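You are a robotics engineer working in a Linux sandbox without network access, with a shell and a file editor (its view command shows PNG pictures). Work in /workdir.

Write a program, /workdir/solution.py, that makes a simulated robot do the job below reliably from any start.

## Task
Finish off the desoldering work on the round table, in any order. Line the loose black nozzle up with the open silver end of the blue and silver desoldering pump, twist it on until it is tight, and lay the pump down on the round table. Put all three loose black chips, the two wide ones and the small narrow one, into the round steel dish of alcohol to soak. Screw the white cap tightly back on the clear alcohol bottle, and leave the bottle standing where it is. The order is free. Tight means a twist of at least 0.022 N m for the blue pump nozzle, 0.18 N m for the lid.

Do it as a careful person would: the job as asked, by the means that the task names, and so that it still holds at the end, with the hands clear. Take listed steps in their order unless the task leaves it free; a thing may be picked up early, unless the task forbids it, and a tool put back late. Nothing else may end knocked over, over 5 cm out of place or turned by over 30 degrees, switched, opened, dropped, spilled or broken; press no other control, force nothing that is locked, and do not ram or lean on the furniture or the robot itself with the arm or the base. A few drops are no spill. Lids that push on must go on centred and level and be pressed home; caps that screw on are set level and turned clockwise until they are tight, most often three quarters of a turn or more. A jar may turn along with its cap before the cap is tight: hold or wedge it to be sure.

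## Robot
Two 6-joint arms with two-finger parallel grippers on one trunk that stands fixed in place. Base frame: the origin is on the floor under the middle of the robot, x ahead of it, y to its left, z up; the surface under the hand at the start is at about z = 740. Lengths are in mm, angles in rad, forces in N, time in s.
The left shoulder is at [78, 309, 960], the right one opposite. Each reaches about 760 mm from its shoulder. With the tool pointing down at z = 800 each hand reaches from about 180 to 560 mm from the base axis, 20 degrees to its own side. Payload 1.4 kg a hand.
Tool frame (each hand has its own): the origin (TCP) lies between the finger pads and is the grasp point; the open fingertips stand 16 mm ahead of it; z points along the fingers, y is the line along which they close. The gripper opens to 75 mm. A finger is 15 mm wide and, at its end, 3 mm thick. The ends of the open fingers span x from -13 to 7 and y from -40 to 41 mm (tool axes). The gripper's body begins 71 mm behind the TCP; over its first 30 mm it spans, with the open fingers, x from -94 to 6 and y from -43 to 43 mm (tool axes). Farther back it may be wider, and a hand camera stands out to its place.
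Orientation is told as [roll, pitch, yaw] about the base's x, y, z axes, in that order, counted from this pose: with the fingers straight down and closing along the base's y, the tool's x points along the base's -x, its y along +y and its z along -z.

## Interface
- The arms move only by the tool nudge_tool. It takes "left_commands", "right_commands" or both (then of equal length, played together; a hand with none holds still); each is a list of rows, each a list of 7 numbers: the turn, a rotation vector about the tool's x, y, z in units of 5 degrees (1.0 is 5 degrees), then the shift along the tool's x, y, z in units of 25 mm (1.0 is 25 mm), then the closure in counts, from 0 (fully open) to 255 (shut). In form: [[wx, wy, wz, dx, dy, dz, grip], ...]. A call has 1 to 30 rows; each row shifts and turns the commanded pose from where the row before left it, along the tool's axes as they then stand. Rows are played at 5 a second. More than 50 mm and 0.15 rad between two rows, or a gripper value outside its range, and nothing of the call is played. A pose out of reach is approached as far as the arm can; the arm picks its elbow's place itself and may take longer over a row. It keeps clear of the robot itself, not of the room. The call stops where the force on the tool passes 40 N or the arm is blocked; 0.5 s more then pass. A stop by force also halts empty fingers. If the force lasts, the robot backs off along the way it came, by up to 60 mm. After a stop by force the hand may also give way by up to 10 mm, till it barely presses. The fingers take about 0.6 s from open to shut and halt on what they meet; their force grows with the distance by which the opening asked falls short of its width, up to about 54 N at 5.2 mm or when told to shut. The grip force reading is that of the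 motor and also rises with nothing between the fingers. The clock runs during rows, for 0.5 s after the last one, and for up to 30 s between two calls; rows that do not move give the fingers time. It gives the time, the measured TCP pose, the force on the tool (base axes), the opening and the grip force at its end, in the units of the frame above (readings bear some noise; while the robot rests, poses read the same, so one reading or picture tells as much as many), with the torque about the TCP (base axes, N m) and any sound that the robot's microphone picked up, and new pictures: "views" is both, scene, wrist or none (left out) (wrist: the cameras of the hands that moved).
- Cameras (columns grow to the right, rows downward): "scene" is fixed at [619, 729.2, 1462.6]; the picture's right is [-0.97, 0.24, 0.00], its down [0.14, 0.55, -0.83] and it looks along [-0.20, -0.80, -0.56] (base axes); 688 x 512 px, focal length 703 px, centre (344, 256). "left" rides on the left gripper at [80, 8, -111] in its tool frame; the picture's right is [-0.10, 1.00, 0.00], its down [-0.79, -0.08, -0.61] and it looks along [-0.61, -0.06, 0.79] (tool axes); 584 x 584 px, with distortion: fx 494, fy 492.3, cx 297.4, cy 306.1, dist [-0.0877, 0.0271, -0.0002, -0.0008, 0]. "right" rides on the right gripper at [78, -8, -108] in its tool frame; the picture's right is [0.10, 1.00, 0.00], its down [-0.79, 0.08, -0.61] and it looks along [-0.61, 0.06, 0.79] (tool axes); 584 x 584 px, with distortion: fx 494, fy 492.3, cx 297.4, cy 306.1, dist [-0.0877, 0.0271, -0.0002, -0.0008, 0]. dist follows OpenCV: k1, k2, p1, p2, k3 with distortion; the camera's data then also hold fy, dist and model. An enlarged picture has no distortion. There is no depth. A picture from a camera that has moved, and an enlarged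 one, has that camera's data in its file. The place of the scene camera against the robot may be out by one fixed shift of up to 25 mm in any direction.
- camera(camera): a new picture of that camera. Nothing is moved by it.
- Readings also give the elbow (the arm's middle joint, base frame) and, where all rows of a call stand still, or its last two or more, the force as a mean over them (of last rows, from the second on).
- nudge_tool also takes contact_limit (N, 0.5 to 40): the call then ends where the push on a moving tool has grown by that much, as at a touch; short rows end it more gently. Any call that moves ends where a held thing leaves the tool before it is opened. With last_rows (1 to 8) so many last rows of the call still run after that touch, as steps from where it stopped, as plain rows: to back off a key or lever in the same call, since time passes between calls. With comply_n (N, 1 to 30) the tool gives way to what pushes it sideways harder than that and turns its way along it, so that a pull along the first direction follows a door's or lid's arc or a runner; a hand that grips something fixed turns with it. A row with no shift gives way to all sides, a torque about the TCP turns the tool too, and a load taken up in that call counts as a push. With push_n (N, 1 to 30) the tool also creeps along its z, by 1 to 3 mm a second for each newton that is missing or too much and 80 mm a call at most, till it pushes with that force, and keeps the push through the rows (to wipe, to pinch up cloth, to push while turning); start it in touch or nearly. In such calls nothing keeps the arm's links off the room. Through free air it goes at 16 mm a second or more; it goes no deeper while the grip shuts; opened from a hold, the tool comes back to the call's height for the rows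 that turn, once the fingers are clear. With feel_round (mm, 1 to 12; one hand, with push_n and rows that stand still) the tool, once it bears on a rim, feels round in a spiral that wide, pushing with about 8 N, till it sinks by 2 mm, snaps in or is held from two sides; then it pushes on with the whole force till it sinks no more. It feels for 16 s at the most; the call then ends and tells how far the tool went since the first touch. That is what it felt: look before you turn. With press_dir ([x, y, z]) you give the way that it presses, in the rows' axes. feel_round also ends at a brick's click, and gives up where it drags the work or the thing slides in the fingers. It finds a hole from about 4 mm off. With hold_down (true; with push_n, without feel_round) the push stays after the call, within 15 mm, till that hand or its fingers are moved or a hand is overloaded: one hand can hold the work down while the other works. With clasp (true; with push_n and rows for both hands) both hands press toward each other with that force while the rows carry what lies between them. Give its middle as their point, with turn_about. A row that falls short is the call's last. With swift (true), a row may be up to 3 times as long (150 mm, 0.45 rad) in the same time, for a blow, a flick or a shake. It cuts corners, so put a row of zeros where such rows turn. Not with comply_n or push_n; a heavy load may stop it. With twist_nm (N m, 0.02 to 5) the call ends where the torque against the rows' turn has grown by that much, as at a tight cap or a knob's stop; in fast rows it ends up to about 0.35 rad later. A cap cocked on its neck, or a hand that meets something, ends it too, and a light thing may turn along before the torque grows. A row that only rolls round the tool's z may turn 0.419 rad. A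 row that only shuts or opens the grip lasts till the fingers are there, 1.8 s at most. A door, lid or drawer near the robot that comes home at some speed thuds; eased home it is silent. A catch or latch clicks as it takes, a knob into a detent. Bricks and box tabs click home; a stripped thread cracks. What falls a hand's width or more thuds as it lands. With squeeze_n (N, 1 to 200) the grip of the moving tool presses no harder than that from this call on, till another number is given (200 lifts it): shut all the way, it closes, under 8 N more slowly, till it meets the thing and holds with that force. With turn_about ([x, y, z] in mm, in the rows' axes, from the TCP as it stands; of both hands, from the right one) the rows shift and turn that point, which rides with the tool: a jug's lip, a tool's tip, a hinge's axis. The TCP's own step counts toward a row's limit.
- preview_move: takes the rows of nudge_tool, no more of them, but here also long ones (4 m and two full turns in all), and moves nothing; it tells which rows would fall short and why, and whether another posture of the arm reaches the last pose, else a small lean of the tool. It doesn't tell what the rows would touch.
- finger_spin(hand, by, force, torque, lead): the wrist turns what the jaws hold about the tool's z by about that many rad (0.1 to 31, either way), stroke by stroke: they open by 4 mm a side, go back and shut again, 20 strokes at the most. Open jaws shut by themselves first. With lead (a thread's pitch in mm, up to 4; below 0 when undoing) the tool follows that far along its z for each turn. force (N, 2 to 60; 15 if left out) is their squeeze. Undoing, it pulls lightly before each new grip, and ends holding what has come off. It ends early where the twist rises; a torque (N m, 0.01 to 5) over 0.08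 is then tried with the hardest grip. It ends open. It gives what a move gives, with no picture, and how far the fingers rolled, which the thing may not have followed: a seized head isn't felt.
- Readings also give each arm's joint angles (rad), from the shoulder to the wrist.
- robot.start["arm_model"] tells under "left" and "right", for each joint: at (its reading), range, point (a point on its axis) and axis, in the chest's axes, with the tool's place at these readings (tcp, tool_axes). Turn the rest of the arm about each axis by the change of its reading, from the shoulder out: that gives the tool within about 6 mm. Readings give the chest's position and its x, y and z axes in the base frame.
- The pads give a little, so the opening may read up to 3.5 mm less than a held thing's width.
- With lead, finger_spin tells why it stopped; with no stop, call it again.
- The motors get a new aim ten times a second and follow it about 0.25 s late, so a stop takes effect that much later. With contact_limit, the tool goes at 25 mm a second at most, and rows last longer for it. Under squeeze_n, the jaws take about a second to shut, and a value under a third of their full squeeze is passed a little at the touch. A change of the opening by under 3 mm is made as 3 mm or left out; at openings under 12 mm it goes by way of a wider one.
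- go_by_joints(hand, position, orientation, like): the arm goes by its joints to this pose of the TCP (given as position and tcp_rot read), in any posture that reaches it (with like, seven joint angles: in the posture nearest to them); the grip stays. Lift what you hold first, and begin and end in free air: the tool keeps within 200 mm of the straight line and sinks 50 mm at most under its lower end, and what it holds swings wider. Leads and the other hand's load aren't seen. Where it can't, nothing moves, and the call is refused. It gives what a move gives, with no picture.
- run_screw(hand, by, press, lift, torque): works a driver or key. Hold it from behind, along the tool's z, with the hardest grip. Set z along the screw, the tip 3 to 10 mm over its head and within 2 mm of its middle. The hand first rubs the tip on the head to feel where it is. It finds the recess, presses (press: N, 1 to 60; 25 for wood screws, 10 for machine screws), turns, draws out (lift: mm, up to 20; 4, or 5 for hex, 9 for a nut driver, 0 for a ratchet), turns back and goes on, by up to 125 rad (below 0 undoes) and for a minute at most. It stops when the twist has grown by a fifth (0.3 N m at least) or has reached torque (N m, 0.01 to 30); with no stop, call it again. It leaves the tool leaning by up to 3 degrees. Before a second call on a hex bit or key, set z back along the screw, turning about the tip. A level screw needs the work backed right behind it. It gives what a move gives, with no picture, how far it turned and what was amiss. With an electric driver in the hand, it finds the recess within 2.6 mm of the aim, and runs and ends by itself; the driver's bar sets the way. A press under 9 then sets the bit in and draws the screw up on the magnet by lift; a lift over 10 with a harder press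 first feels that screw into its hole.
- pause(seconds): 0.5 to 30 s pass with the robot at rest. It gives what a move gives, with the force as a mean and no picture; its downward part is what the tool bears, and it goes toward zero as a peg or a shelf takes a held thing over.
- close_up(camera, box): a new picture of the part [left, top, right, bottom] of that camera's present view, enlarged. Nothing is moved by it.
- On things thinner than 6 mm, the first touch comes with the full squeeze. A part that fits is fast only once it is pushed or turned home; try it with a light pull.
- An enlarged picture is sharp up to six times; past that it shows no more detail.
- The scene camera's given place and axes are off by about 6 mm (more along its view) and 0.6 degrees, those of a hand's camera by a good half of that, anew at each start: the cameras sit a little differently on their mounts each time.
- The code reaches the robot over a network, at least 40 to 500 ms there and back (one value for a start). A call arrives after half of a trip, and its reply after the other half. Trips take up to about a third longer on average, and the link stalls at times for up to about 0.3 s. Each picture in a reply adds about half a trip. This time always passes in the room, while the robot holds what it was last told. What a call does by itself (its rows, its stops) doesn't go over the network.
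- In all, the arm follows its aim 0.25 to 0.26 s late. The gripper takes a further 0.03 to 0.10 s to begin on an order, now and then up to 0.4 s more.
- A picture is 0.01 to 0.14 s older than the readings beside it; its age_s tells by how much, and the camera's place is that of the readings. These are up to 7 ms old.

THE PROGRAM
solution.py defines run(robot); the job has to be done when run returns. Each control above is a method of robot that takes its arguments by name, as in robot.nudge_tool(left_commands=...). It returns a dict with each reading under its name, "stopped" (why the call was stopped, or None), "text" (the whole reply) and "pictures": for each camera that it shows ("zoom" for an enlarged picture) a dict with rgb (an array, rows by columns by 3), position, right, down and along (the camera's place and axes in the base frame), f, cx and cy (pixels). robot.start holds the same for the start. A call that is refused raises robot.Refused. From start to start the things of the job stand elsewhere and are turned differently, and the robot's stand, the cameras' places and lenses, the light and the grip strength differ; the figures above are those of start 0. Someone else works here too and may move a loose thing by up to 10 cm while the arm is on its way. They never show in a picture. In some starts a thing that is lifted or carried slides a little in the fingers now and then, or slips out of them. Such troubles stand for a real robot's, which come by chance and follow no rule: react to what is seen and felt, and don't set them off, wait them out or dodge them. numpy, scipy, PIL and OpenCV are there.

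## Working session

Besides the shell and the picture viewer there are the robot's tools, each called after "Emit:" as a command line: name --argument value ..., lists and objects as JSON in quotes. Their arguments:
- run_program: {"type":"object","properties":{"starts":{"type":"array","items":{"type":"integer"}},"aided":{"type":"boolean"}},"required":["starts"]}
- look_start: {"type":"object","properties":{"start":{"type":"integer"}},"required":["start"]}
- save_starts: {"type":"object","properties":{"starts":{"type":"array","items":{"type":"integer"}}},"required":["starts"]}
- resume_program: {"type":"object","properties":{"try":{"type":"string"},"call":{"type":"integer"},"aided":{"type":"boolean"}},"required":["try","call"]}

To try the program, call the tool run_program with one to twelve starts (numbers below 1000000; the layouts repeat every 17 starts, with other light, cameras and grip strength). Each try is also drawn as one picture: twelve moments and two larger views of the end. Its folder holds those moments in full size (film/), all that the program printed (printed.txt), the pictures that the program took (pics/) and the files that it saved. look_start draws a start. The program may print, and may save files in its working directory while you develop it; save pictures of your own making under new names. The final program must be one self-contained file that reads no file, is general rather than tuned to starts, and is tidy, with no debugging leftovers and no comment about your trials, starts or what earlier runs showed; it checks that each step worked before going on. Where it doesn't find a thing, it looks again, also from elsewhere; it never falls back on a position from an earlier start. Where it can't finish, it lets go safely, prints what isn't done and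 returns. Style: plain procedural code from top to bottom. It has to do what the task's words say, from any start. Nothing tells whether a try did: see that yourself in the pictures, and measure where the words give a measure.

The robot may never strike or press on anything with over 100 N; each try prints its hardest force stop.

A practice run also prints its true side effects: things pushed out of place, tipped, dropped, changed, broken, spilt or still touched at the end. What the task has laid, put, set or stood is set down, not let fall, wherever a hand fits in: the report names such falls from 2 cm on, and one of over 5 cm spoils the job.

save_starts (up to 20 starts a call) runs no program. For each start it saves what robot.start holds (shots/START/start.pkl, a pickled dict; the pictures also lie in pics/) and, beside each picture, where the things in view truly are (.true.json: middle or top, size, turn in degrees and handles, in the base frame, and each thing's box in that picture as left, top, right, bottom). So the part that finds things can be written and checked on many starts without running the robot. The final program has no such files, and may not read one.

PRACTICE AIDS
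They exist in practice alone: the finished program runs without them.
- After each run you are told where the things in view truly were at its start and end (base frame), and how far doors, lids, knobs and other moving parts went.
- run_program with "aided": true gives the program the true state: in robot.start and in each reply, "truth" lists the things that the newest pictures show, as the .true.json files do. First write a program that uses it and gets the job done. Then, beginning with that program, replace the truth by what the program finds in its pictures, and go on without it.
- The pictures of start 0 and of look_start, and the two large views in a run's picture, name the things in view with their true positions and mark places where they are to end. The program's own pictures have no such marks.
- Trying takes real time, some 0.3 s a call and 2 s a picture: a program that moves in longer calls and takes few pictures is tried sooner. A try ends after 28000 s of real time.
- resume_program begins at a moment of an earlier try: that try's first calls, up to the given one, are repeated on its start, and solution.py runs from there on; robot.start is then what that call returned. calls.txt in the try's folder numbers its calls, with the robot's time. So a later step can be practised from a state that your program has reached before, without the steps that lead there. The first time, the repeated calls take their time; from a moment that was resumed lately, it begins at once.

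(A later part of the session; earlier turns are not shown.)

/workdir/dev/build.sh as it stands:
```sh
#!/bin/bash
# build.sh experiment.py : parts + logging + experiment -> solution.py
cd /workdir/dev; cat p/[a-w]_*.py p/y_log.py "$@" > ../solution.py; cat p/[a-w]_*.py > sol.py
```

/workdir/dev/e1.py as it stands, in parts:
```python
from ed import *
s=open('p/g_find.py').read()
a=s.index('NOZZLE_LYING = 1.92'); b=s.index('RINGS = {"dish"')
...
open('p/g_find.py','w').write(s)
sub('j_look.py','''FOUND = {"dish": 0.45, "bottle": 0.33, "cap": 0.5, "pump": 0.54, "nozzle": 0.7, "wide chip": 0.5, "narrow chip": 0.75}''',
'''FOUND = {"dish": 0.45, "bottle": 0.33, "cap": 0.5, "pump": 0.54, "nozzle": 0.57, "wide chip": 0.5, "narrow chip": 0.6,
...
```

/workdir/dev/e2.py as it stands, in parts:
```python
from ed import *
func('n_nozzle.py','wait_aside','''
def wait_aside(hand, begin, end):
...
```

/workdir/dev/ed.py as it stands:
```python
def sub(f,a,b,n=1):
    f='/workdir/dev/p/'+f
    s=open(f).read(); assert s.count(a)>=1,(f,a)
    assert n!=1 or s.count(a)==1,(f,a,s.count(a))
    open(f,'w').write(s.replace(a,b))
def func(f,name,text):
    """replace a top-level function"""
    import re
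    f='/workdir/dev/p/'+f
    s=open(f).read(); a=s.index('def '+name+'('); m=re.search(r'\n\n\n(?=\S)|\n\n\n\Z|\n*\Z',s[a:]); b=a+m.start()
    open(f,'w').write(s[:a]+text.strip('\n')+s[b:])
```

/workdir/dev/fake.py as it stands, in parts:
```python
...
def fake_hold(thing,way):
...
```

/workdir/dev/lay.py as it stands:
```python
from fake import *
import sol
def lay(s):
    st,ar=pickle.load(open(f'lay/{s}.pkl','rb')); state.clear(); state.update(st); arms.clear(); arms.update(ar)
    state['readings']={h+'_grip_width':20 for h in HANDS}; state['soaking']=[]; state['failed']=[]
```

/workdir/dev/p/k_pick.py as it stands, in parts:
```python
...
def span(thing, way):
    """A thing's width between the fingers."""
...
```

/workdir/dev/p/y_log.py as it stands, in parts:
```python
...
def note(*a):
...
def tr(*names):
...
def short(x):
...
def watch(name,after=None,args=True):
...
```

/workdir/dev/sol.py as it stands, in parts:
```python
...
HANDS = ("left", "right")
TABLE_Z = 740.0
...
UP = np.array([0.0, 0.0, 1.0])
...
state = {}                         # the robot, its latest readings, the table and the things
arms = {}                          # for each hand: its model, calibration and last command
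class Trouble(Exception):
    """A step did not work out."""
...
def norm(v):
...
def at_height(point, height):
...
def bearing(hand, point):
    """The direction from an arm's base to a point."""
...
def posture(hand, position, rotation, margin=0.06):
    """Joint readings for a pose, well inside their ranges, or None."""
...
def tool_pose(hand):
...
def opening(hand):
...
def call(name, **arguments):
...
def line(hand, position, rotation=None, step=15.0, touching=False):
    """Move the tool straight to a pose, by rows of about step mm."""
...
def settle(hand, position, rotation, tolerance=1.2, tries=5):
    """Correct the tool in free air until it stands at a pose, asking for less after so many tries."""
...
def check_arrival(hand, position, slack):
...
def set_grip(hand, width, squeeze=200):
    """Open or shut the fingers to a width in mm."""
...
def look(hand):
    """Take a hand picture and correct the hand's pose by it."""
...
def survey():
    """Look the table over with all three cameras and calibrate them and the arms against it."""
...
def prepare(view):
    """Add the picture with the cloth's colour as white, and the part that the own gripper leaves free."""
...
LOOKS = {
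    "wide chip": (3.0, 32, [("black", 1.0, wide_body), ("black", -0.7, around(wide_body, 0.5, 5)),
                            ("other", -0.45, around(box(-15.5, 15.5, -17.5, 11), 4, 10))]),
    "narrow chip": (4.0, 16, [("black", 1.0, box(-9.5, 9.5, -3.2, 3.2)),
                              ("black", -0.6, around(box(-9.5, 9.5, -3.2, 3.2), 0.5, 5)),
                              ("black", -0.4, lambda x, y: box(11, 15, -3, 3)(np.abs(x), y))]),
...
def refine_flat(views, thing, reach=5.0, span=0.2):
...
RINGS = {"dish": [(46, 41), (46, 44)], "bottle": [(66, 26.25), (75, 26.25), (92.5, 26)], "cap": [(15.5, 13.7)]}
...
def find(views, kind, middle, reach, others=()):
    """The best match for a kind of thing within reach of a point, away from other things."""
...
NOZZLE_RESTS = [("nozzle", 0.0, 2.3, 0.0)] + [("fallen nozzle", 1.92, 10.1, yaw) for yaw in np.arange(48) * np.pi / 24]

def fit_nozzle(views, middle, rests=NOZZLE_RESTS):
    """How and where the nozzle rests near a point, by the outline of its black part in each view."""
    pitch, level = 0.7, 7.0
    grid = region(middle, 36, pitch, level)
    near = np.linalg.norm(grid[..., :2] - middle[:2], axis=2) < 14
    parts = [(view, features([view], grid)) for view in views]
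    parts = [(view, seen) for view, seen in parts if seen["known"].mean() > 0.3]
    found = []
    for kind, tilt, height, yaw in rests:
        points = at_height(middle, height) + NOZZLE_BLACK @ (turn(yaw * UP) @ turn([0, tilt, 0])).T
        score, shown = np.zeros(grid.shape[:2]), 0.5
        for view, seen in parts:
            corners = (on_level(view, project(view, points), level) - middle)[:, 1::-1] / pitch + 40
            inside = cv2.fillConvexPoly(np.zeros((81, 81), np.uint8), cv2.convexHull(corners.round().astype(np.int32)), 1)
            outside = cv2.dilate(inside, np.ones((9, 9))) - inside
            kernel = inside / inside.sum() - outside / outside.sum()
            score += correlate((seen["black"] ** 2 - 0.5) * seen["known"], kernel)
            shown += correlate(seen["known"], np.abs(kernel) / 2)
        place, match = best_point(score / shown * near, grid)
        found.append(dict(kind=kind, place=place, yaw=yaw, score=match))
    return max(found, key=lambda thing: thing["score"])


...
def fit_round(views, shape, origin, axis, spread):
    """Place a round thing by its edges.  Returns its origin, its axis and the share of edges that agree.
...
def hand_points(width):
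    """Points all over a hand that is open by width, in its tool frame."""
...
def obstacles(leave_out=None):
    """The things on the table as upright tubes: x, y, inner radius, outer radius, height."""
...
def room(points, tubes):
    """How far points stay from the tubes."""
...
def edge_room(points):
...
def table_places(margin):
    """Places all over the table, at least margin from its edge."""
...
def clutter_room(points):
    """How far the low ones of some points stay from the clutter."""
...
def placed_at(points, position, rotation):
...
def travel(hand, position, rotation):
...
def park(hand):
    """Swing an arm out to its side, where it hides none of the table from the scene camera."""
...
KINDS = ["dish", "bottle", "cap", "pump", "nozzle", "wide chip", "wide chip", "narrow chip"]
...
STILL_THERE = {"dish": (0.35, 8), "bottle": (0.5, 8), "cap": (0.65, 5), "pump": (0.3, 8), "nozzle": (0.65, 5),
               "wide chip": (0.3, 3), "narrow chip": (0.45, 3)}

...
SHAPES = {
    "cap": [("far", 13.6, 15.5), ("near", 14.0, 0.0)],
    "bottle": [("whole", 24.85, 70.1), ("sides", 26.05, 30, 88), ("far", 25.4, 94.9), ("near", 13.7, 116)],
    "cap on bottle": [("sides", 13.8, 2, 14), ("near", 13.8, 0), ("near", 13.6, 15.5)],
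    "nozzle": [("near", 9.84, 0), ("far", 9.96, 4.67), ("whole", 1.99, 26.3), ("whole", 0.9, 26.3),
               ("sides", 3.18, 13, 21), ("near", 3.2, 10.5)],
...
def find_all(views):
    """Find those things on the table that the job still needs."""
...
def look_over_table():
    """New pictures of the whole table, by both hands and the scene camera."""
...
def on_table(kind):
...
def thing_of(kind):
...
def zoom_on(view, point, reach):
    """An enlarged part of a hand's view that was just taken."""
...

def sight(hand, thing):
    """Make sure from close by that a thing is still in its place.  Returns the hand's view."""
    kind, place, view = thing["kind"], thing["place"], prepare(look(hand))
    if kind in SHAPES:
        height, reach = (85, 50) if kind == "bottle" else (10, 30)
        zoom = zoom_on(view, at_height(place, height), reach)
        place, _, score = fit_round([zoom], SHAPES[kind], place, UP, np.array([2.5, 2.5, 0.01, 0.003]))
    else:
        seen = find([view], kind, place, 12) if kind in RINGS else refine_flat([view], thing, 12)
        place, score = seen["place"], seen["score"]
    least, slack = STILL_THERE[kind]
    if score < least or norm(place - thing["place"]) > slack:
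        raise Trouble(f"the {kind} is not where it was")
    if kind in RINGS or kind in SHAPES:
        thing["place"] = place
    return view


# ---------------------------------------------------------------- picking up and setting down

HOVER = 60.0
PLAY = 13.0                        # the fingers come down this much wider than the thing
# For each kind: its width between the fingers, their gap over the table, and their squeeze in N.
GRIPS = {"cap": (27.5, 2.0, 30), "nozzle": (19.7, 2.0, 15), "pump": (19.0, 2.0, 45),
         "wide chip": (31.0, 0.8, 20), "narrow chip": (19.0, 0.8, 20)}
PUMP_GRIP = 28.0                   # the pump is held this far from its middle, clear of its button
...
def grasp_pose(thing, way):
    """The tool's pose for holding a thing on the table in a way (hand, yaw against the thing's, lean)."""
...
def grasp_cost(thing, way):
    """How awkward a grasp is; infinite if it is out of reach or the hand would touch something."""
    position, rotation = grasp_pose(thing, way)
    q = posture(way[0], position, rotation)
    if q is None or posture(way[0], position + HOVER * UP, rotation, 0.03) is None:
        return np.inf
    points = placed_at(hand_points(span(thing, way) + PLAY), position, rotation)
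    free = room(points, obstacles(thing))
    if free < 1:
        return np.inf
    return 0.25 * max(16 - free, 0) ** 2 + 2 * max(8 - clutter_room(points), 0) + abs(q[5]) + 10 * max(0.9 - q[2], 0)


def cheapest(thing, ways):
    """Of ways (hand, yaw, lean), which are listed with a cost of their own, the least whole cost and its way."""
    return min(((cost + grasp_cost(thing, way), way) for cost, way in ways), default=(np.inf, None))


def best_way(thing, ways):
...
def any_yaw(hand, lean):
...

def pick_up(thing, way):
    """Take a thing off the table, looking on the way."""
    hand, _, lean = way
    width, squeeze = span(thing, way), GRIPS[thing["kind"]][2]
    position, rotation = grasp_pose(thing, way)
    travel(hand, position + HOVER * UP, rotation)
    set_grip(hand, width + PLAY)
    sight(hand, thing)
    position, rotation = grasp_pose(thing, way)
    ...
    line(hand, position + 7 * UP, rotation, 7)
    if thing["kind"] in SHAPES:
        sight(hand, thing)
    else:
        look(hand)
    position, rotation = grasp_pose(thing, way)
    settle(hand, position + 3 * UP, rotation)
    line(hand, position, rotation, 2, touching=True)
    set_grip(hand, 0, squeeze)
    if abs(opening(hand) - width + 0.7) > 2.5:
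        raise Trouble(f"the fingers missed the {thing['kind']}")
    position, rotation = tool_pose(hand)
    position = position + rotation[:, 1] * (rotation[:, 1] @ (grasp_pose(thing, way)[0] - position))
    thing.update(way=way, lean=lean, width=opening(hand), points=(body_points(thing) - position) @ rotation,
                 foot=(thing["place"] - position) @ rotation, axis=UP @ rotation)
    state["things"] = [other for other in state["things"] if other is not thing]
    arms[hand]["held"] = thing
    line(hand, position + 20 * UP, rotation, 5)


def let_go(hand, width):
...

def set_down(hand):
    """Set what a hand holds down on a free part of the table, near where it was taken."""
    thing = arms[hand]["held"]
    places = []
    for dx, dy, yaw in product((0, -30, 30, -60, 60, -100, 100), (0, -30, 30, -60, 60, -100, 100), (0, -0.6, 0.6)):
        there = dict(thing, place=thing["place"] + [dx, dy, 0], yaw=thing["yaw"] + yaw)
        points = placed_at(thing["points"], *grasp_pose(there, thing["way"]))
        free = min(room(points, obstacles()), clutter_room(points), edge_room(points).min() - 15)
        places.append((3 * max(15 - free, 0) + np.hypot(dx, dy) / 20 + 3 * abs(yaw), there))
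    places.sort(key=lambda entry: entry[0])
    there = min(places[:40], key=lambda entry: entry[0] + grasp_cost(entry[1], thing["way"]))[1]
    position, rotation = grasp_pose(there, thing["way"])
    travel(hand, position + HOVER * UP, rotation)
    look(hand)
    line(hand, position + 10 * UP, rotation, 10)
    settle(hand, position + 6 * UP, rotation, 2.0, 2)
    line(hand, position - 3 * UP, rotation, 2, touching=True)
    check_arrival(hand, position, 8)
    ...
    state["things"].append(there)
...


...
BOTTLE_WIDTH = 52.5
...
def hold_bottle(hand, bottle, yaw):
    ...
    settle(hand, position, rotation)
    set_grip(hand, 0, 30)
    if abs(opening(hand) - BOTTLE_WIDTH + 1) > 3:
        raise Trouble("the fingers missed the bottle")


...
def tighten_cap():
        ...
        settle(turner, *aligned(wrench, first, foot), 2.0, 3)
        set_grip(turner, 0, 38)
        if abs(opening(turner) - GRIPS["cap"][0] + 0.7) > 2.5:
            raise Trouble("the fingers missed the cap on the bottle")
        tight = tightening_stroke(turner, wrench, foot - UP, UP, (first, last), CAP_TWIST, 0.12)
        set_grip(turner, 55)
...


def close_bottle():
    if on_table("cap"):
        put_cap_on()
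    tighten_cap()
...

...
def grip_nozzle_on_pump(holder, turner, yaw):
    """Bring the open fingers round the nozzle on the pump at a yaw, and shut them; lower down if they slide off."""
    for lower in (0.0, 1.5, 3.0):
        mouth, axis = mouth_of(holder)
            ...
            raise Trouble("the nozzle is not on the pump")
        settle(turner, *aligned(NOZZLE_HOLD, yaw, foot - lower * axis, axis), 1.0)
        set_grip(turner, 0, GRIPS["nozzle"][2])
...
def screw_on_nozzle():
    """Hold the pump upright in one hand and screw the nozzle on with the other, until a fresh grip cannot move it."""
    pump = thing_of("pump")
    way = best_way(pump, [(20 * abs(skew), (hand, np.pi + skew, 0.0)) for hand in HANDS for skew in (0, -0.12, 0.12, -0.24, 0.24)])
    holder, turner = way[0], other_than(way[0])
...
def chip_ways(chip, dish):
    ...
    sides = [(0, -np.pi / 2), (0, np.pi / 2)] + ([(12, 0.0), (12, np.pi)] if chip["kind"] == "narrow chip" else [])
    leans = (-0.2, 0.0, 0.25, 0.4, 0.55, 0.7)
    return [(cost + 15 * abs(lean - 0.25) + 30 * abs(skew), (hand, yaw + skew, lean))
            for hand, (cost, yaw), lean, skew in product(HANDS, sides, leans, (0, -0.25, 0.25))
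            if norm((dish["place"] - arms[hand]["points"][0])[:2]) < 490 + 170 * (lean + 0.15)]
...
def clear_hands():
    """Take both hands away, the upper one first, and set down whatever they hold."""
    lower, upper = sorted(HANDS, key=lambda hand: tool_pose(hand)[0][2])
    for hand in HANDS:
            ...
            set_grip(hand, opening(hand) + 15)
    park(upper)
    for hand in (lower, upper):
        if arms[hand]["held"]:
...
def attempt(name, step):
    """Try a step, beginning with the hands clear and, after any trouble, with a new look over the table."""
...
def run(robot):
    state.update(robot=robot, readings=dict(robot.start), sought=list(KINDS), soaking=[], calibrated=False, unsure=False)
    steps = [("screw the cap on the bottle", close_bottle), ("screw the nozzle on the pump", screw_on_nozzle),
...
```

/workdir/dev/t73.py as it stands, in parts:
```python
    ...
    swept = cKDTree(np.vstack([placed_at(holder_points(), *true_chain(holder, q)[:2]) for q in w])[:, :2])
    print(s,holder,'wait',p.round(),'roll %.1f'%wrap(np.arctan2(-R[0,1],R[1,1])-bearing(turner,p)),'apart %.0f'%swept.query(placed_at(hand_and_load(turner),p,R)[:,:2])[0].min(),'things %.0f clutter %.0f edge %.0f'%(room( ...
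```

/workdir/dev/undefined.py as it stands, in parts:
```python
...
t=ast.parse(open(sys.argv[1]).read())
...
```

```bash
cd /workdir/dev && cat > e3.py <<'EOF'
from ed import *
sub('g_find.py','def fit_nozzle(views, middle, rests=NOZZLE_RESTS):','def fit_nozzle(views, middle):')
sub('g_find.py','for kind, tilt, height, yaw in rests:','for kind, tilt, height, yaw in NOZZLE_RESTS:')
sub('j_look.py','''"wide chip": (0.3, 3), "narrow chip": (0.45, 3)}''','''"wide chip": (0.3, 3), "narrow chip": (0.35, 3), "fallen cap": (0.5, 6), "fallen nozzle": (0.3, 8)}''')
sub('j_look.py','''    "bottle": [("whole", 24.85''','''    "fallen cap": [("far", 14.0, 15.5), ("near", 13.8, 0.5)],
    "bottle": [("whole", 24.85''')
func('j_look.py','sight','''
def sight(hand, thing):
    """Make sure from close by that a thing is still in its place.  Returns the hand's view."""
    kind, place, view = thing["kind"], thing["place"], prepare(look(hand))
    least, slack = STILL_THERE[kind]
    if kind in SHAPES:
        height, reach = (85, 50) if kind == "bottle" else (10, 30)
        zoom = zoom_on(view, at_height(place, height), reach)
        place, _, score = fit_round([zoom], SHAPES[kind], place, UP, np.array([2.5, 2.5, 0.01, 0.003]))
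        seen = dict(place=place, score=score)
    elif kind in RINGS:
        seen = find([view], kind, place, 12)
    else:
        seen = refine_flat([view], thing, 14) if kind in LOOKS else fit_nozzle([view], place)
        slant = norm((view["C"] - place)[:2]) / (view["C"][2] - TABLE_Z)
        slack += 7 * max(slant - 1, 0)    # at a slant a thing's front passes for its top
    if seen["score"] < least or norm(seen["place"] - thing["place"]) > slack:
        raise Trouble(f"the {kind} is not where it was")
    if kind in SHAPES or kind in RINGS:
        thing["place"] = seen["place"]
    return view
''')
sub('k_pick.py','''GRIPS = {"cap": (27.5, 2.0, 30), "nozzle": (19.7, 2.0, 15), "pump": (19.0, 2.0, 45),
         "wide chip": (31.0, 0.8, 20), "narrow chip": (19.0, 0.8, 20)}''','''GRIPS = {"cap": (27.5, 2.0, 30), "nozzle": (19.7, 0.8, 15), "pump": (19.0, 2.0, 45), "wide chip": (31.0, 0.8, 20),
         "narrow chip": (19.0, 0.8, 20), "fallen cap": (27.5, 2.0, 30), "fallen nozzle": (19.7, 2.0, 15)}
LEANS = (-0.2, 0.0, 0.25, 0.4, 0.55, 0.7)''')
sub('o_chips.py','''    leans = (-0.2, 0.0, 0.25, 0.4, 0.55, 0.7)
''','')
sub('o_chips.py','product(HANDS, sides, leans,','product(HANDS, sides, LEANS,')
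sub('k_pick.py','''    set_grip(hand, 0, squeeze)
    if abs(opening(hand) - width + 0.7) > 2.5:
        raise Trouble(f"the fingers missed the {thing['kind']}")
''','''    grasp(hand, thing["kind"], width, squeeze)
''')
sub('k_pick.py','''def pick_up(thing, way):''','''def grasp(hand, name, width, squeeze):
    """Shut the fingers on a thing that is so wide."""
    set_grip(hand, 0, squeeze)
    if abs(opening(hand) - width + 0.8) > 2.7:
        raise Trouble(f"the fingers missed the {name}")


def pick_up(thing, way):''')
sub('m_cap.py','''    set_grip(hand, 0, 30)
    if abs(opening(hand) - BOTTLE_WIDTH + 1) > 3:
        raise Trouble("the fingers missed the bottle")
''','''    grasp(hand, "bottle", BOTTLE_WIDTH, 30)
''')
sub('m_cap.py','''        set_grip(turner, 0, 38)
        if abs(opening(turner) - GRIPS["cap"][0] + 0.7) > 2.5:
            raise Trouble("the fingers missed the cap on the bottle")
''','''        grasp(turner, "cap on the bottle", GRIPS["cap"][0], 38)
''')
s=open('p/k_pick.py').read()
s=s[:s.index('def set_down(hand):')]+'''def lower(hand, thing):
    """Carry what a hand holds to where the thing is to lie, and open the fingers there."""
    position, rotation = grasp_pose(thing, thing["way"])
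    travel(hand, position + HOVER * UP, rotation)
    look(hand)
    line(hand, position + 10 * UP, rotation, 10)
    settle(hand, position + 6 * UP, rotation, 2.0, 2)
    line(hand, position - 3 * UP, rotation, 2, touching=True)
    check_arrival(hand, position, 8)
    let_go(hand, thing["width"] + PLAY)
    state["things"].append(thing)


def lift(hand, height):
    position, rotation = tool_pose(hand)
    line(hand, position + height * UP, rotation)


def set_down(hand):
    """Set what a hand holds down on a free part of the table, near where it was taken."""
    thing = arms[hand]["held"]
    places = []
    for dx, dy, yaw in product((0, -30, 30, -60, 60, -100, 100), (0, -30, 30, -60, 60, -100, 100), (0, -0.6, 0.6)):
        there = dict(thing, place=thing["place"] + [dx, dy, 0], yaw=thing["yaw"] + yaw)
        points = placed_at(thing["points"], *grasp_pose(there, thing["way"]))
        free = min(room(points, obstacles()), clutter_room(points), edge_room(points).min() - 15)
        places.append((3 * max(15 - free, 0) + np.hypot(dx, dy) / 20 + 3 * abs(yaw), there))
    places.sort(key=lambda entry: entry[0])
    lower(hand, min(places[:40], key=lambda entry: entry[0] + grasp_cost(entry[1], thing["way"]))[1])
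    lift(hand, HOVER)


# ---------------------------------------------------------------- standing fallen things up

TIPPING_LEANS = (-0.55, 0.8)       # a hand can lean so far either way with its fingertips on the table
TIPPINGS = {"fallen nozzle": 1, "fallen cap": 2}    # how often a thing has to be tipped to stand


def plan_tipping(thing):
    """The held thing as it would lie on a free spot at which the hand can lean all the way over."""
    hand, yaw, lean = thing["way"]
    ways = [(hand, yaw, lean) for lean in (*TIPPING_LEANS, 0.0, lean)]
    points, options = hand_points(thing["width"] + PLAY), []
    for place, roll in product(table_places(35), (-1.5, -1.1, -0.6, 0.6, 1.1, 1.5)):
        if norm((place - arms[hand]["points"][0])[:2]) < 480:
            there = dict(thing, place=place, yaw=bearing(hand, place) + roll - yaw)
            swept = np.vstack([placed_at(points, *grasp_pose(there, way)) for way in ways])
            options.append((-min(room(swept, obstacles()), clutter_room(swept), edge_room(place) - 30), there))
    for cost, there in sorted(options, key=lambda option: option[0]):
        if cost < -5 and all(grasp_cost(there, way) < np.inf for way in ways):
            return there
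    raise Trouble(f"there is no room to stand the {thing['kind']} up")


def stand_up(kind):
    """If a thing has fallen over, take it to a free spot, hold it across its rim there and tip it upright."""
    if not on_table("fallen " + kind):
        return
    thing = thing_of("fallen " + kind)
    sides = np.arange(12) * np.pi / 6 if kind == "cap" else (0.0, np.pi)
    pick_up(thing, best_way(thing, [(15 * abs(lean - 0.1) + 30 * abs(skew), (hand, side + skew, lean))
                                    for hand, side, skew, lean in product(HANDS, sides, (0, -0.25, 0.25), (-0.4, *LEANS))]))
    hand, yaw, _ = thing["way"]
    thing = plan_tipping(thing)
    lower(hand, thing)
    leans = TIPPING_LEANS if np.cos(yaw) > 0 else TIPPING_LEANS[::-1]
    (begin, begin_rotation), (end, end_rotation) = (grasp_pose(thing, (hand, yaw, lean)) for lean in leans)
    for _ in range(TIPPINGS[thing["kind"]]):
        lift(hand, 4)
        settle(hand, begin + 4 * UP, begin_rotation)
        line(hand, begin, begin_rotation, 2, touching=True)
        grasp(hand, thing["kind"], GRIPS[kind][0], GRIPS[kind][2])
        lift(hand, 12)
        settle(hand, end + 12 * UP, end_rotation, 2.0)
        line(hand, end, end_rotation, 2, touching=True)
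        set_grip(hand, thing["width"] + PLAY)
    lift(hand, HOVER)
    park(hand)
    set_grip(hand, 75)
    find_all(look_over_table())
    if not on_table(kind):
        raise Trouble(f"the {kind} does not stand")


'''
open('p/k_pick.py','w').write(s)
sub('m_cap.py','''def close_bottle():
''','''def close_bottle():
    stand_up("cap")
''')
sub('n_nozzle.py','''    pump = thing_of("pump")
    way = best_way''','''    stand_up("nozzle")
    pump = thing_of("pump")
    way = best_way''')
sub('p_run.py','''    lower, upper = sorted(HANDS, key=lambda hand: tool_pose(hand)[0][2])''','''    low_hand, high_hand = sorted(HANDS, key=lambda hand: tool_pose(hand)[0][2])''')
sub('p_run.py','''    park(upper)
    for hand in (lower, upper):''','''    park(high_hand)
    for hand in (low_hand, high_hand):''')
sub('n_nozzle.py','for lower in (0.0, 1.5, 3.0):','for deeper in (0.0, 1.5, 3.0):')
sub('n_nozzle.py','foot - lower * axis','foot - deeper * axis',2)
EOF
python3 e3.py; ./build.sh; python3 undefined.py sol.py; grep -n "lower\b\|lift\b\|grasp(" sol.py; cat > t75.py <<'EOF'
from lay import *
for s in range(int(sys.argv[1]),17,2):
  for kind,hand in (('cap','left'),('nozzle','right')):
    lay(s); t=thing_of(kind); t['kind']='fallen '+kind
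    fake_hold(t,(hand,0.0,0.25)); t0=time.time()
    try: there=plan_tipping(t)
    except Trouble as e: print(s,kind,e); continue
    pts=hand_points(t['width']+PLAY); sw=np.vstack([placed_at(pts,*grasp_pose(there,(hand,0,l))) for l in (-.55,-.3,0,.3,.55,.8)])
    print(s,kind,there['place'][:2].round(),'roll %.1f'%(there['yaw']-bearing(hand,there['place'])),'room %.0f clutter %.0f edge %.0f'%(room(sw,obstacles()),clutter_room(sw),edge_room(there['place'])),'%.1fs'%(time.time()-t0),flush=True)
EOF
(python3 t75.py 0 > o0.txt 2>&1 & python3 t75.py 1 > o1.txt 2>&1; wait; cat o0.txt o1.txt)
```

```text
undefined set()
unused set()
1216:def grasp(hand, name, width, squeeze):
1242:    grasp(hand, thing["kind"], width, squeeze)
1257:def lower(hand, thing):
1270:def lift(hand, height):
1285:    lower(hand, min(places[:40], key=lambda entry: entry[0] + grasp_cost(entry[1], thing["way"]))[1])
1286:    lift(hand, HOVER)
1321:    lower(hand, thing)
1325:        lift(hand, 4)
1328:        grasp(hand, thing["kind"], GRIPS[kind][0], GRIPS[kind][2])
1329:        lift(hand, 12)
1333:    lift(hand, HOVER)
1515:    grasp(hand, "bottle", BOTTLE_WIDTH, 30)
1542:        grasp(turner, "cap on the bottle", GRIPS["cap"][0], 38)
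1671:    """Bring the open fingers round the nozzle on the pump at a yaw, and shut them; lower down if they slide off."""
0 cap there is no room to stand the fallen cap up
0 nozzle [ 314. -122.] roll -0.6 room 8 clutter 105 edge 46 1.5s
2 cap [310. -65.] roll -1.5 room 8 clutter 12 edge 93 1.5s
2 nozzle [ 335. -165.] roll 1.5 room 13 clutter 113 edge 53 1.7s
4 cap there is no room to stand the fallen cap up
4 nozzle [ 318. -163.] roll -1.5 room 10 clutter 92 edge 47 1.7s
6 cap there is no room to stand the fallen cap up
6 nozzle [ 406. -166.] roll 1.5 room 12 clutter 108 edge 47 1.1s
8 cap [404.  96.] roll -1.5 room 15 clutter 113 edge 47 0.5s
8 nozzle [ 404. -154.] roll -1.5 room 21 clutter 121 edge 47 0.7s
10 cap there is no room to stand the fallen cap up
10 nozzle [421. -43.] roll -1.5 room 10 clutter 91 edge 81 0.4s
12 cap [333.  92.] roll -1.5 room 15 clutter 108 edge 47 1.1s
12 nozzle [ 333. -158.] roll -1.5 room 13 clutter 117 edge 47 1.2s
14 cap [386. 226.] roll -0.6 room 8 clutter 13 edge 37 1.4s
14 nozzle [ 311. -149.] roll -1.1 room 20 clutter 66 edge 53 1.4s
16 cap there is no room to stand the fallen cap up
16 nozzle [ 396. -149.] roll -1.5 room 21 clutter 114 edge 47 0.7s
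1 cap there is no room to stand the fallen cap up
1 nozzle [ 397. -120.] roll -1.5 room 20 clutter 83 edge 68 0.9s
3 cap [297. 131.] roll -1.5 room 14 clutter 129 edge 37 1.2s
3 nozzle [ 397. -169.] roll -1.5 room 12 clutter 83 edge 47 1.0s
5 cap [326. 155.] roll -1.5 room 7 clutter 11 edge 47 1.6s
5 nozzle [326. -95.] roll -1.5 room 23 clutter 100 edge 47 1.0s
7 cap [365. 132.] roll 1.5 room 24 clutter 97 edge 47 0.8s
7 nozzle [ 365. -118.] roll -1.5 room 17 clutter 113 edge 47 0.8s
9 cap [301. -68.] roll 1.5 room 8 clutter 111 edge 37 1.2s
9 nozzle [ 426. -168.] roll -1.1 room 20 clutter 38 edge 59 0.9s
11 cap [489. 228.] roll -1.5 room 21 clutter 9 edge 46 0.8s
11 nozzle [ 439. -197.] roll -1.1 room 14 clutter 74 edge 47 0.8s
13 cap [363. 193.] roll 1.5 room 8 clutter 113 edge 47 1.1s
13 nozzle [ 413. -107.] roll 1.1 room 28 clutter 114 edge 53 0.5s
15 cap [514. 191.] roll -1.5 room 5 clutter 13 edge 46 0.7s
15 nozzle [ 414. -184.] roll -1.1 room 22 clutter 74 edge 53 0.8s
```

```bash
cd /workdir/dev && cat > e4.py <<'EOF'
from ed import *
func('k_pick.py','plan_tipping','''
def plan_tipping(thing, way):
    """The thing as it would lie on a free spot at which a hand can lean all the way over, or None."""
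    hand, yaw, lean = way
    ways = [(hand, yaw, lean) for lean in (*TIPPING_LEANS, 0.0, lean)]
    points, tubes, options = hand_points(span(thing, way) + PLAY), obstacles(thing), []
    for place, roll in product(table_places(25), np.linspace(-1.6, 1.6, 13)):
        if norm((place - arms[hand]["points"][0])[:2]) < 490:
            there = dict(thing, place=place, yaw=bearing(hand, place) + roll - yaw)
            swept = np.vstack([placed_at(points, *grasp_pose(there, way)) for way in ways])
            options.append((min(room(swept, tubes), clutter_room(swept), edge_room(place) - 18), there))
    for free, there in sorted(options, key=lambda option: -option[0]):
        if free > 6 and all(posture(hand, *grasp_pose(there, way)) is not None for way in ways):
            return there
    return None
''')
EOF
python3 e4.py; ./build.sh; cat > t75.py <<'EOF'
from lay import *
for s in range(int(sys.argv[1]),17,2):
  o=[]
  for kind,hand,rm in (('cap','left',0),('cap','left',1),('cap','right',0)):
    lay(s); t=thing_of(kind); t['kind']='fallen '+kind
    if rm: state['things']=[x for x in state['things'] if 'chip' not in x['kind'] and x['kind']!='nozzle']
    way=(hand,0.0,0.25); t0=time.time()
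    there=plan_tipping(t,way)
    if there is None: o.append(f'{hand} none'); continue
    pts=hand_points(27+PLAY); sw=np.vstack([placed_at(pts,*grasp_pose(there,(hand,0,l))) for l in (-.55,-.3,0,.3,.55,.8)])
    o.append(f"{hand} {there['place'][:2].round()} "+'roll %.1f '%(there['yaw']-bearing(hand,there['place']))+'room %.0f cl %.0f edge %.0f '%(room(sw,obstacles(t)),clutter_room(sw),edge_room(there['place']))+'%.0fs'%(time.time()-t0))
  print(s,' | '.join(o),flush=True)
EOF
(python3 t75.py 0 > o0.txt 2>&1 & python3 t75.py 1 > o1.txt 2>&1; wait; cat o0.txt o1.txt)
```

```text
0 left [339. 103.] roll -1.3 room 13 cl 128 edge 33 3s | left [339. 103.] roll -1.3 room 13 cl 128 edge 33 2s | right [314.   3.] roll 1.3 room 14 cl 123 edge 53 3s
2 left [285. 160.] roll -1.3 room 14 cl 122 edge 33 5s | left [285. 160.] roll -1.3 room 14 cl 122 edge 33 3s | right [285.  85.] roll 1.6 room 16 cl 22 edge 69 3s
4 left [293.  87.] roll -1.3 room 10 cl 136 edge 26 3s | left [293.  87.] roll -1.3 room 10 cl 136 edge 26 2s | right [293.  37.] roll 1.6 room 14 cl 51 edge 46 4s
6 left [331. 184.] roll -1.3 room 8 cl 120 edge 33 3s | left [306. -66.] roll 1.3 room 8 cl 114 edge 37 3s | right [ 356. -141.] roll -1.1 room 13 cl 67 edge 36 2s
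8 left [429. 146.] roll 1.6 room 18 cl 110 edge 36 1s | left [429. 146.] roll 1.6 room 18 cl 110 edge 36 1s | right [379.  46.] roll 1.6 room 22 cl 71 edge 46 2s
10 left [371. 182.] roll -1.3 room 11 cl 135 edge 26 2s | left [371. 182.] roll -1.3 room 11 cl 135 edge 26 2s | right [346.  57.] roll 1.3 room 11 cl 162 edge 33 1s
12 left [308.  67.] roll -1.3 room 19 cl 125 edge 37 2s | left [308.  67.] roll -1.3 room 19 cl 125 edge 37 2s | right [308.  42.] roll 1.3 room 15 cl 96 edge 46 3s
14 left [386. 226.] roll -0.5 room 10 cl 10 edge 37 3s | left [336. -74.] roll 1.6 room 14 cl 42 edge 115 3s | right [ 286. -149.] roll -0.8 room 13 cl 97 edge 33 4s
16 left [346. -24.] roll -1.6 room 9 cl 47 edge 33 1s | left [346. -24.] roll -1.6 room 9 cl 47 edge 33 1s | right [ 396. -174.] roll -0.8 room 12 cl 82 edge 33 2s
1 left [522. 255.] roll -1.6 room 7 cl 6 edge 28 3s | left [347. -95.] roll -1.6 room 6 cl 63 edge 37 2s | right [347.  80.] roll 1.6 room 18 cl 56 edge 46 2s
3 left [347. 206.] roll 1.3 room 13 cl 119 edge 36 4s | left [347. 206.] roll 1.3 room 13 cl 119 edge 36 3s | right [272.  56.] roll 1.3 room 13 cl 138 edge 32 3s
5 left [276.  55.] roll -1.3 room 12 cl 46 edge 32 3s | left [276.  55.] roll -1.3 room 12 cl 46 edge 32 3s | right [ 326. -120.] roll -0.8 room 14 cl 91 edge 33 2s
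7 left [390. 157.] roll 1.3 room 20 cl 62 edge 53 3s | left [390. 157.] roll 1.3 room 20 cl 62 edge 53 2s | right [340.  82.] roll 1.6 room 19 cl 57 edge 46 2s
9 left [301. -68.] roll -1.6 room 9 cl 62 edge 37 4s | left [351. -68.] roll -1.6 room 22 cl 20 edge 81 3s | right [ 426. -193.] roll -0.8 room 26 cl 36 edge 37 3s
11 left [464. 228.] roll -1.3 room 14 cl 17 edge 37 2s | left [464. 228.] roll -1.3 room 14 cl 17 edge 37 2s | right [ 414. -197.] roll -1.1 room 19 cl 84 edge 33 2s
13 left [363. 218.] roll 1.3 room 13 cl 124 edge 33 4s | left [388. -32.] roll -1.6 room 20 cl 22 edge 81 2s | right [363. -82.] roll -1.1 room 11 cl 71 edge 33 2s
15 left [539. 216.] roll -1.6 room 20 cl 18 edge 28 1s | left [539. 216.] roll -1.6 room 20 cl 18 edge 28 1s | right [ 414. -209.] roll -0.8 room 18 cl 62 edge 36 2s
```

```bash
cd /workdir/dev && cat > e5.py <<'EOF'
from ed import *
func('k_pick.py','plan_tipping','''
def plan_tipping(thing):
    """A held thing as it would lie on a free spot at which the hand can lean all the way over."""
    hand, yaw, _ = thing["way"]
    ways = [(hand, yaw, lean) for lean in (*TIPPING_LEANS, 0.0, thing["lean"])]
    points, options = hand_points(thing["width"] + PLAY), []
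    for place, roll in product(table_places(25), np.linspace(-1.6, 1.6, 13)):
        if norm((place - arms[hand]["points"][0])[:2]) < 490:
            there = dict(thing, place=place, yaw=bearing(hand, place) + roll - yaw)
            swept = np.vstack([placed_at(points, *grasp_pose(there, way)) for way in ways])
            options.append((min(room(swept, obstacles()), clutter_room(swept), edge_room(place) - 18), there))
    for free, there in sorted(options, key=lambda option: -option[0]):
        if free > 5 and all(grasp_cost(there, way) < np.inf for way in ways):
            return there
    raise Trouble(f"there is no room to stand the {thing['kind']} up")
''')
sub('k_pick.py','''    """Of ways (hand, yaw, lean), which are listed with a cost of their own, the least whole cost and its way."""
    return min(((cost + grasp_cost(thing, way), way) for cost, way in ways), default=(np.inf, None))''','''    """Of ways (hand, yaw, lean), which are listed with a cost of their own, the least whole cost and its way."""
    failed = [way for kind, way in state["failed"] if kind == thing["kind"]]
    return min(((cost + grasp_cost(thing, way) + 8 * failed.count(way), way) for cost, way in ways), default=(np.inf, None))''')
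sub('k_pick.py','''    position, rotation = grasp_pose(thing, way)
    travel(hand, position + HOVER * UP, rotation)
    set_grip(hand, width + PLAY)''','''    position, rotation = grasp_pose(thing, way)
    state["failed"].append((thing["kind"], way))    # until it has worked
    travel(hand, position + HOVER * UP, rotation)
    set_grip(hand, width + PLAY)''')
sub('k_pick.py','''    line(hand, position + 20 * UP, rotation, 5)
''','''    line(hand, position + 20 * UP, rotation, 5)
    state["failed"].pop()
''')
sub('p_run.py','soaking=[], calibrated','soaking=[], failed=[], calibrated')
EOF
python3 e5.py
cat > x21.py <<'EOF'


watch('plan_tipping',args=False); watch('stand_up'); watch('fit_nozzle',args=False)
_grasp=grasp
def grasp(hand,name,width,squeeze):
    try: _grasp(hand,name,width,squeeze)
    finally: note('grasp',name,opening(hand))
def _run(robot):
    state.update(robot=robot, readings=dict(robot.start), sought=list(KINDS), soaking=[], failed=[], calibrated=False, unsure=False)
    find_all(survey()); state['calibrated']=True
    def show(tag,*names):
        call('pause',seconds=1); call('camera',camera='scene'); call('camera',camera=hand); print(tag,tr(*names)); note(tag,tr(*names))
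    # lay them down by the same tipping move
    for kind,hand,n in (('nozzle','right',1),('cap','left',2)):
        try:
            t=thing_of(kind); way=best_way(t,any_yaw(hand,0.19)); pick_up(t,way)
            t=plan_tipping(t); lower(hand,t)
            (b,bR),(e,eR)=(grasp_pose(t,(hand,way[1],l)) for l in TIPPING_LEANS)
            for _ in range(n):
                lift(hand,4); settle(hand,b+4*UP,bR); line(hand,b,bR,2,touching=True); grasp(hand,kind,GRIPS[kind][0],GRIPS[kind][2])
                lift(hand,14); settle(hand,e+14*UP,eR,2.0); line(hand,e+3*UP,eR,2,touching=True); set_grip(hand,t['width']+PLAY); show(kind,'nozzle','lid')
            lift(hand,HOVER)
        except Trouble as e: print('lay',kind,e)
        clear_hands()
    state['unsure']=True
    for kind in ('cap','nozzle'):
        for k in range(2):
            if attempt('stand up '+kind,lambda:stand_up(kind)): break
        hand='left'; show('after '+kind,'nozzle','lid'); print([short(t) for t in state['things'] if kind in t['kind']])
EOF
./build.sh x21.py; python3 undefined.py sol.py
```

```text
undefined set()
unused set()
```

Emit:
run_program --starts '[2,5,8,11]' --aided true

```text
start 2: the program ran to its end; ended at 598 s after 275 calls; force stops 0; side effects: none; picture: runs/031_start2/film.png
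truly, at the start (base frame, mm): alcohol bottle middle [402.0, 195.0, 806.0], turned 1.0 degrees; salvaged KVM3618T driver chip middle [372.0, -81.0, 742.0], turned 101.0 degrees; wash dish middle [481.0, -99.0, 763.0], turned -45.0 degrees; salvaged KVM3618 driver chip middle [408.0, -202.0, 742.0], turned -112.0 degrees; logic chip middle [383.0, -3.0, 743.0], turned -127.0 degrees; blue desoldering pump middle [348.0, 21.0, 750.0], turned -52.0 degrees; round table top [495.0, 0.0, 740.0], turned -45.0 degrees; blue pump nozzle middle [297.0, -85.0, 753.0], turned -45.0 degrees; blue pump release button middle [360.0, 30.0, 761.0], slid to -0.0 (shut 0.0, open 2.0); lid middle [255.0, 71.0, 748.0], turned -45.0 degrees; blue pump plunger middle [399.0, 60.0, 753.0], slid to -0.0 (shut 0.0, open 26.0); blue soldering iron middle [588.0, -197.0, 755.0], turned -97.0 degrees; white pocket screwdriver middle [615.0, -74.0, 746.0], turned 174.0 degrees; newspaper middle [586.0, 100.0, 744.0], its own corners [[427.0, 76.0, 740.0], [454.0, 46.0, 740.0], [652.0, 227.0, 740.0], [626.0, 256.0, 740.0]], 57% lying open
truly, at the end (base frame, mm): alcohol bottle middle [402.0, 195.0, 806.0], turned 1.0 degrees; salvaged KVM3618T driver chip middle [372.0, -81.0, 742.0], turned 101.0 degrees; wash dish middle [481.0, -99.0, 763.0], turned -45.0 degrees; salvaged KVM3618 driver chip middle [408.0, -202.0, 742.0], turned -112.0 degrees; logic chip middle [383.0, -3.0, 743.0], turned -127.0 degrees; blue desoldering pump middle [348.0, 21.0, 750.0], turned -52.0 degrees; round table top [495.0, 0.0, 740.0], turned -45.0 degrees; lid middle [301.0, 162.0, 748.0], turned -44.0 degrees
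truly, parts that move: blue pump release button slides from 0 (shut) to 2 (open) mm: -0 at the start, -0 to -0 on the way, -0 at the end; blue pump plunger slides from 0 (shut) to 26 (open) mm: -0 at the start, -0 to -0 on the way, -0 at the end
nozzle [('p nozzle', [316.0, -184.0, 747.0], 13.0, 110), ('lid', [255.0, 71.0, 748.0], -45.0, 0)]
cap [('lid', [297.0, 158.0, 754.0], -17.0, 90), ('p nozzle', [316.0, -184.0, 747.0], 13.0, 110)]
cap [('lid', [300.0, 161.0, 748.0], 62.0, 180), ('p nozzle', [316.0, -184.0, 747.0], 13.0, 110)]
after cap [('lid', [301.0, 162.0, 748.0], -44.0, 0)]
[('cap', '[289.9,167.7,740.0]', 0.0, 0.85)]
after nozzle [('lid', [301.0, 162.0, 748.0], -44.0, 0)]
[('nozzle', '[287.5,85.6,740.0]', 0.0, 0.73)]

start 5: the program ran to its end; ended at 531 s after 283 calls; force stops 0; side effects: none; picture: runs/031_start5/film.png
truly, at the start (base frame, mm): alcohol bottle middle [449.0, 230.0, 806.0], turned -18.0 degrees; salvaged KVM3618T driver chip middle [506.0, -222.0, 742.0], turned -103.0 degrees; wash dish middle [437.0, -18.0, 763.0], turned -132.0 degrees; salvaged KVM3618 driver chip middle [470.0, -181.0, 742.0], turned 121.0 degrees; logic chip middle [476.0, -128.0, 743.0], turned 124.0 degrees; blue desoldering pump middle [384.0, 56.0, 750.0], turned -52.0 degrees; round table top [530.0, 35.0, 740.0], turned -45.0 degrees; blue pump nozzle middle [332.0, -49.0, 753.0], turned -45.0 degrees; blue pump release button middle [395.0, 65.0, 761.0], slid to -0.0 (shut 0.0, open 2.0); lid middle [290.0, 106.0, 748.0], turned -45.0 degrees; blue pump plunger middle [434.0, 95.0, 753.0], slid to -0.0 (shut 0.0, open 26.0); blue soldering iron middle [624.0, -161.0, 755.0], turned -97.0 degrees; white pocket screwdriver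 middle [650.0, -39.0, 746.0], turned 174.0 degrees
truly, at the end (base frame, mm): alcohol bottle middle [449.0, 230.0, 806.0], turned -18.0 degrees; salvaged KVM3618T driver chip middle [506.0, -222.0, 742.0], turned -103.0 degrees; wash dish middle [437.0, -18.0, 763.0], turned -132.0 degrees; salvaged KVM3618 driver chip middle [470.0, -181.0, 742.0], turned 121.0 degrees; logic chip middle [476.0, -128.0, 743.0], turned 124.0 degrees; blue desoldering pump middle [384.0, 56.0, 750.0], turned -52.0 degrees; round table top [530.0, 35.0, 740.0], turned -45.0 degrees
truly, parts that move: blue pump release button slides from 0 (shut) to 2 (open) mm: -0 at the start, -0 to -0 on the way, -0 at the end; blue pump plunger slides from 0 (shut) to 26 (open) mm: -0 at the start, -0 to -0 on the way, -0 at the end
nozzle [('p nozzle', [326.0, -84.0, 747.0], -150.0, 110), ('lid', [290.0, 106.0, 748.0], -45.0, 0)]
cap [('lid', [264.0, 29.0, 748.0], -117.0, 180), ('p nozzle', [326.0, -84.0, 747.0], -150.0, 110)]
lay cap the fingers missed the cap
after cap []
[('cap', '[408.1,-147.6,740.0]', 0.0, 0.82)]
after nozzle []
[('nozzle', '[280.7,62.1,740.0]', 0.0, 0.73)]

start 8: the program ran to its end; ended at 535 s after 277 calls; force stops 0; side effects: none; picture: runs/031_start8/film.png
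truly, at the start (base frame, mm): alcohol bottle middle [512.0, 118.0, 806.0], turned 123.0 degrees; salvaged KVM3618T driver chip middle [529.0, -233.0, 742.0], turned -76.0 degrees; wash dish middle [587.0, -134.0, 763.0], turned -45.0 degrees; salvaged KVM3618 driver chip middle [582.0, -293.0, 742.0], turned 19.0 degrees; logic chip middle [499.0, -122.0, 743.0], turned -137.0 degrees; blue desoldering pump middle [454.0, -14.0, 750.0], turned -52.0 degrees; round table top [601.0, -35.0, 740.0], turned -45.0 degrees; blue pump nozzle middle [403.0, -120.0, 753.0], turned -45.0 degrees; lid middle [361.0, 35.0, 748.0], turned -45.0 degrees; blue pump plunger middle [505.0, 25.0, 753.0], slid to -0.0 (shut 0.0, open 26.0)
truly, at the end (base frame, mm): alcohol bottle middle [512.0, 118.0, 806.0], turned 123.0 degrees; salvaged KVM3618T driver chip middle [529.0, -233.0, 742.0], turned -76.0 degrees; wash dish middle [587.0, -134.0, 763.0], turned -45.0 degrees; salvaged KVM3618 driver chip middle [582.0, -293.0, 742.0], turned 19.0 degrees; logic chip middle [499.0, -122.0, 743.0], turned -137.0 degrees; blue desoldering pump middle [454.0, -14.0, 750.0], turned -52.0 degrees; round table top [601.0, -35.0, 740.0], turned -45.0 degrees
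truly, parts that move: blue pump plunger slides from 0 (shut) to 26 (open) mm: -0 at the start, -0 to -0 on the way, -0 at the end; blue pump release button slides from 0 (shut) to 2 (open) mm: -0 at the start, -0 to -0 on the way, -0 at the end
nozzle [('p nozzle', [453.0, -220.0, 747.0], 10.0, 110), ('lid', [361.0, 35.0, 748.0], -45.0, 0)]
cap [('lid', [428.0, 147.0, 754.0], 161.0, 90), ('p nozzle', [453.0, -220.0, 747.0], 10.0, 110)]
cap []
after cap []
[('cap', '[435.0,148.8,740.0]', 0.0, 0.81)]
after nozzle []
[('nozzle', '[407.7,-159.1,740.0]', 0.0, 0.73)]

start 11: the program ran to its end; ended at 507 s after 273 calls; force stops 0; side effects: none; picture: runs/031_start11/film.png
truly, at the start (base frame, mm): alcohol bottle middle [385.0, 107.0, 806.0], turned -52.0 degrees; salvaged KVM3618T driver chip middle [419.0, -53.0, 742.0], turned 50.0 degrees; wash dish middle [504.0, -76.0, 763.0], turned -157.0 degrees; salvaged KVM3618 driver chip middle [401.0, -125.0, 742.0], turned -158.0 degrees; logic chip middle [334.0, -51.0, 743.0], turned -13.0 degrees; blue desoldering pump middle [419.0, 21.0, 750.0], turned -52.0 degrees; round table top [566.0, 0.0, 740.0], turned -45.0 degrees; lid middle [325.0, 71.0, 748.0], turned -45.0 degrees; blue pump release button middle [430.0, 30.0, 761.0], slid to -0.0 (shut 0.0, open 2.0); blue pump plunger middle [469.0, 60.0, 753.0], slid to -0.0 (shut 0.0, open 26.0); blue pump nozzle middle [368.0, -85.0, 753.0], turned -45.0 degrees; newspaper middle [657.0, 100.0, 744.0], its own corners [[498.0, 76.0, 740.0], [524.0, 46.0, 740.0], [722.0, 227.0, 740.0], [697.0, 256.0, 740.0]], 57% lying open
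truly, at the end (base frame, mm): alcohol bottle middle [385.0, 107.0, 806.0], turned -52.0 degrees; salvaged KVM3618T driver chip middle [419.0, -53.0, 742.0], turned 50.0 degrees; wash dish middle [504.0, -76.0, 763.0], turned -157.0 degrees; salvaged KVM3618 driver chip middle [401.0, -125.0, 742.0], turned -158.0 degrees; logic chip middle [334.0, -51.0, 743.0], turned -13.0 degrees; blue desoldering pump middle [419.0, 21.0, 750.0], turned -52.0 degrees; round table top [566.0, 0.0, 740.0], turned -45.0 degrees
truly, parts that move: blue pump release button slides from 0 (shut) to 2 (open) mm: -0 at the start, -0 to -0 on the way, -0 at the end; blue pump plunger slides from 0 (shut) to 26 (open) mm: -0 at the start, -0 to -0 on the way, -0 at the end
nozzle [('p nozzle', [404.0, -193.0, 747.0], 135.0, 110), ('lid', [325.0, 71.0, 748.0], -45.0, 0)]
cap [('lid', [470.0, 231.0, 754.0], 3.0, 90), ('p nozzle', [404.0, -193.0, 747.0], 135.0, 110)]
cap []
after cap []
[('cap', '[461.0,240.4,740.0]', 0.0, 0.8)]
after nozzle []
[('nozzle', '[414.7,-192.4,740.0]', 0.0, 0.65)]
```

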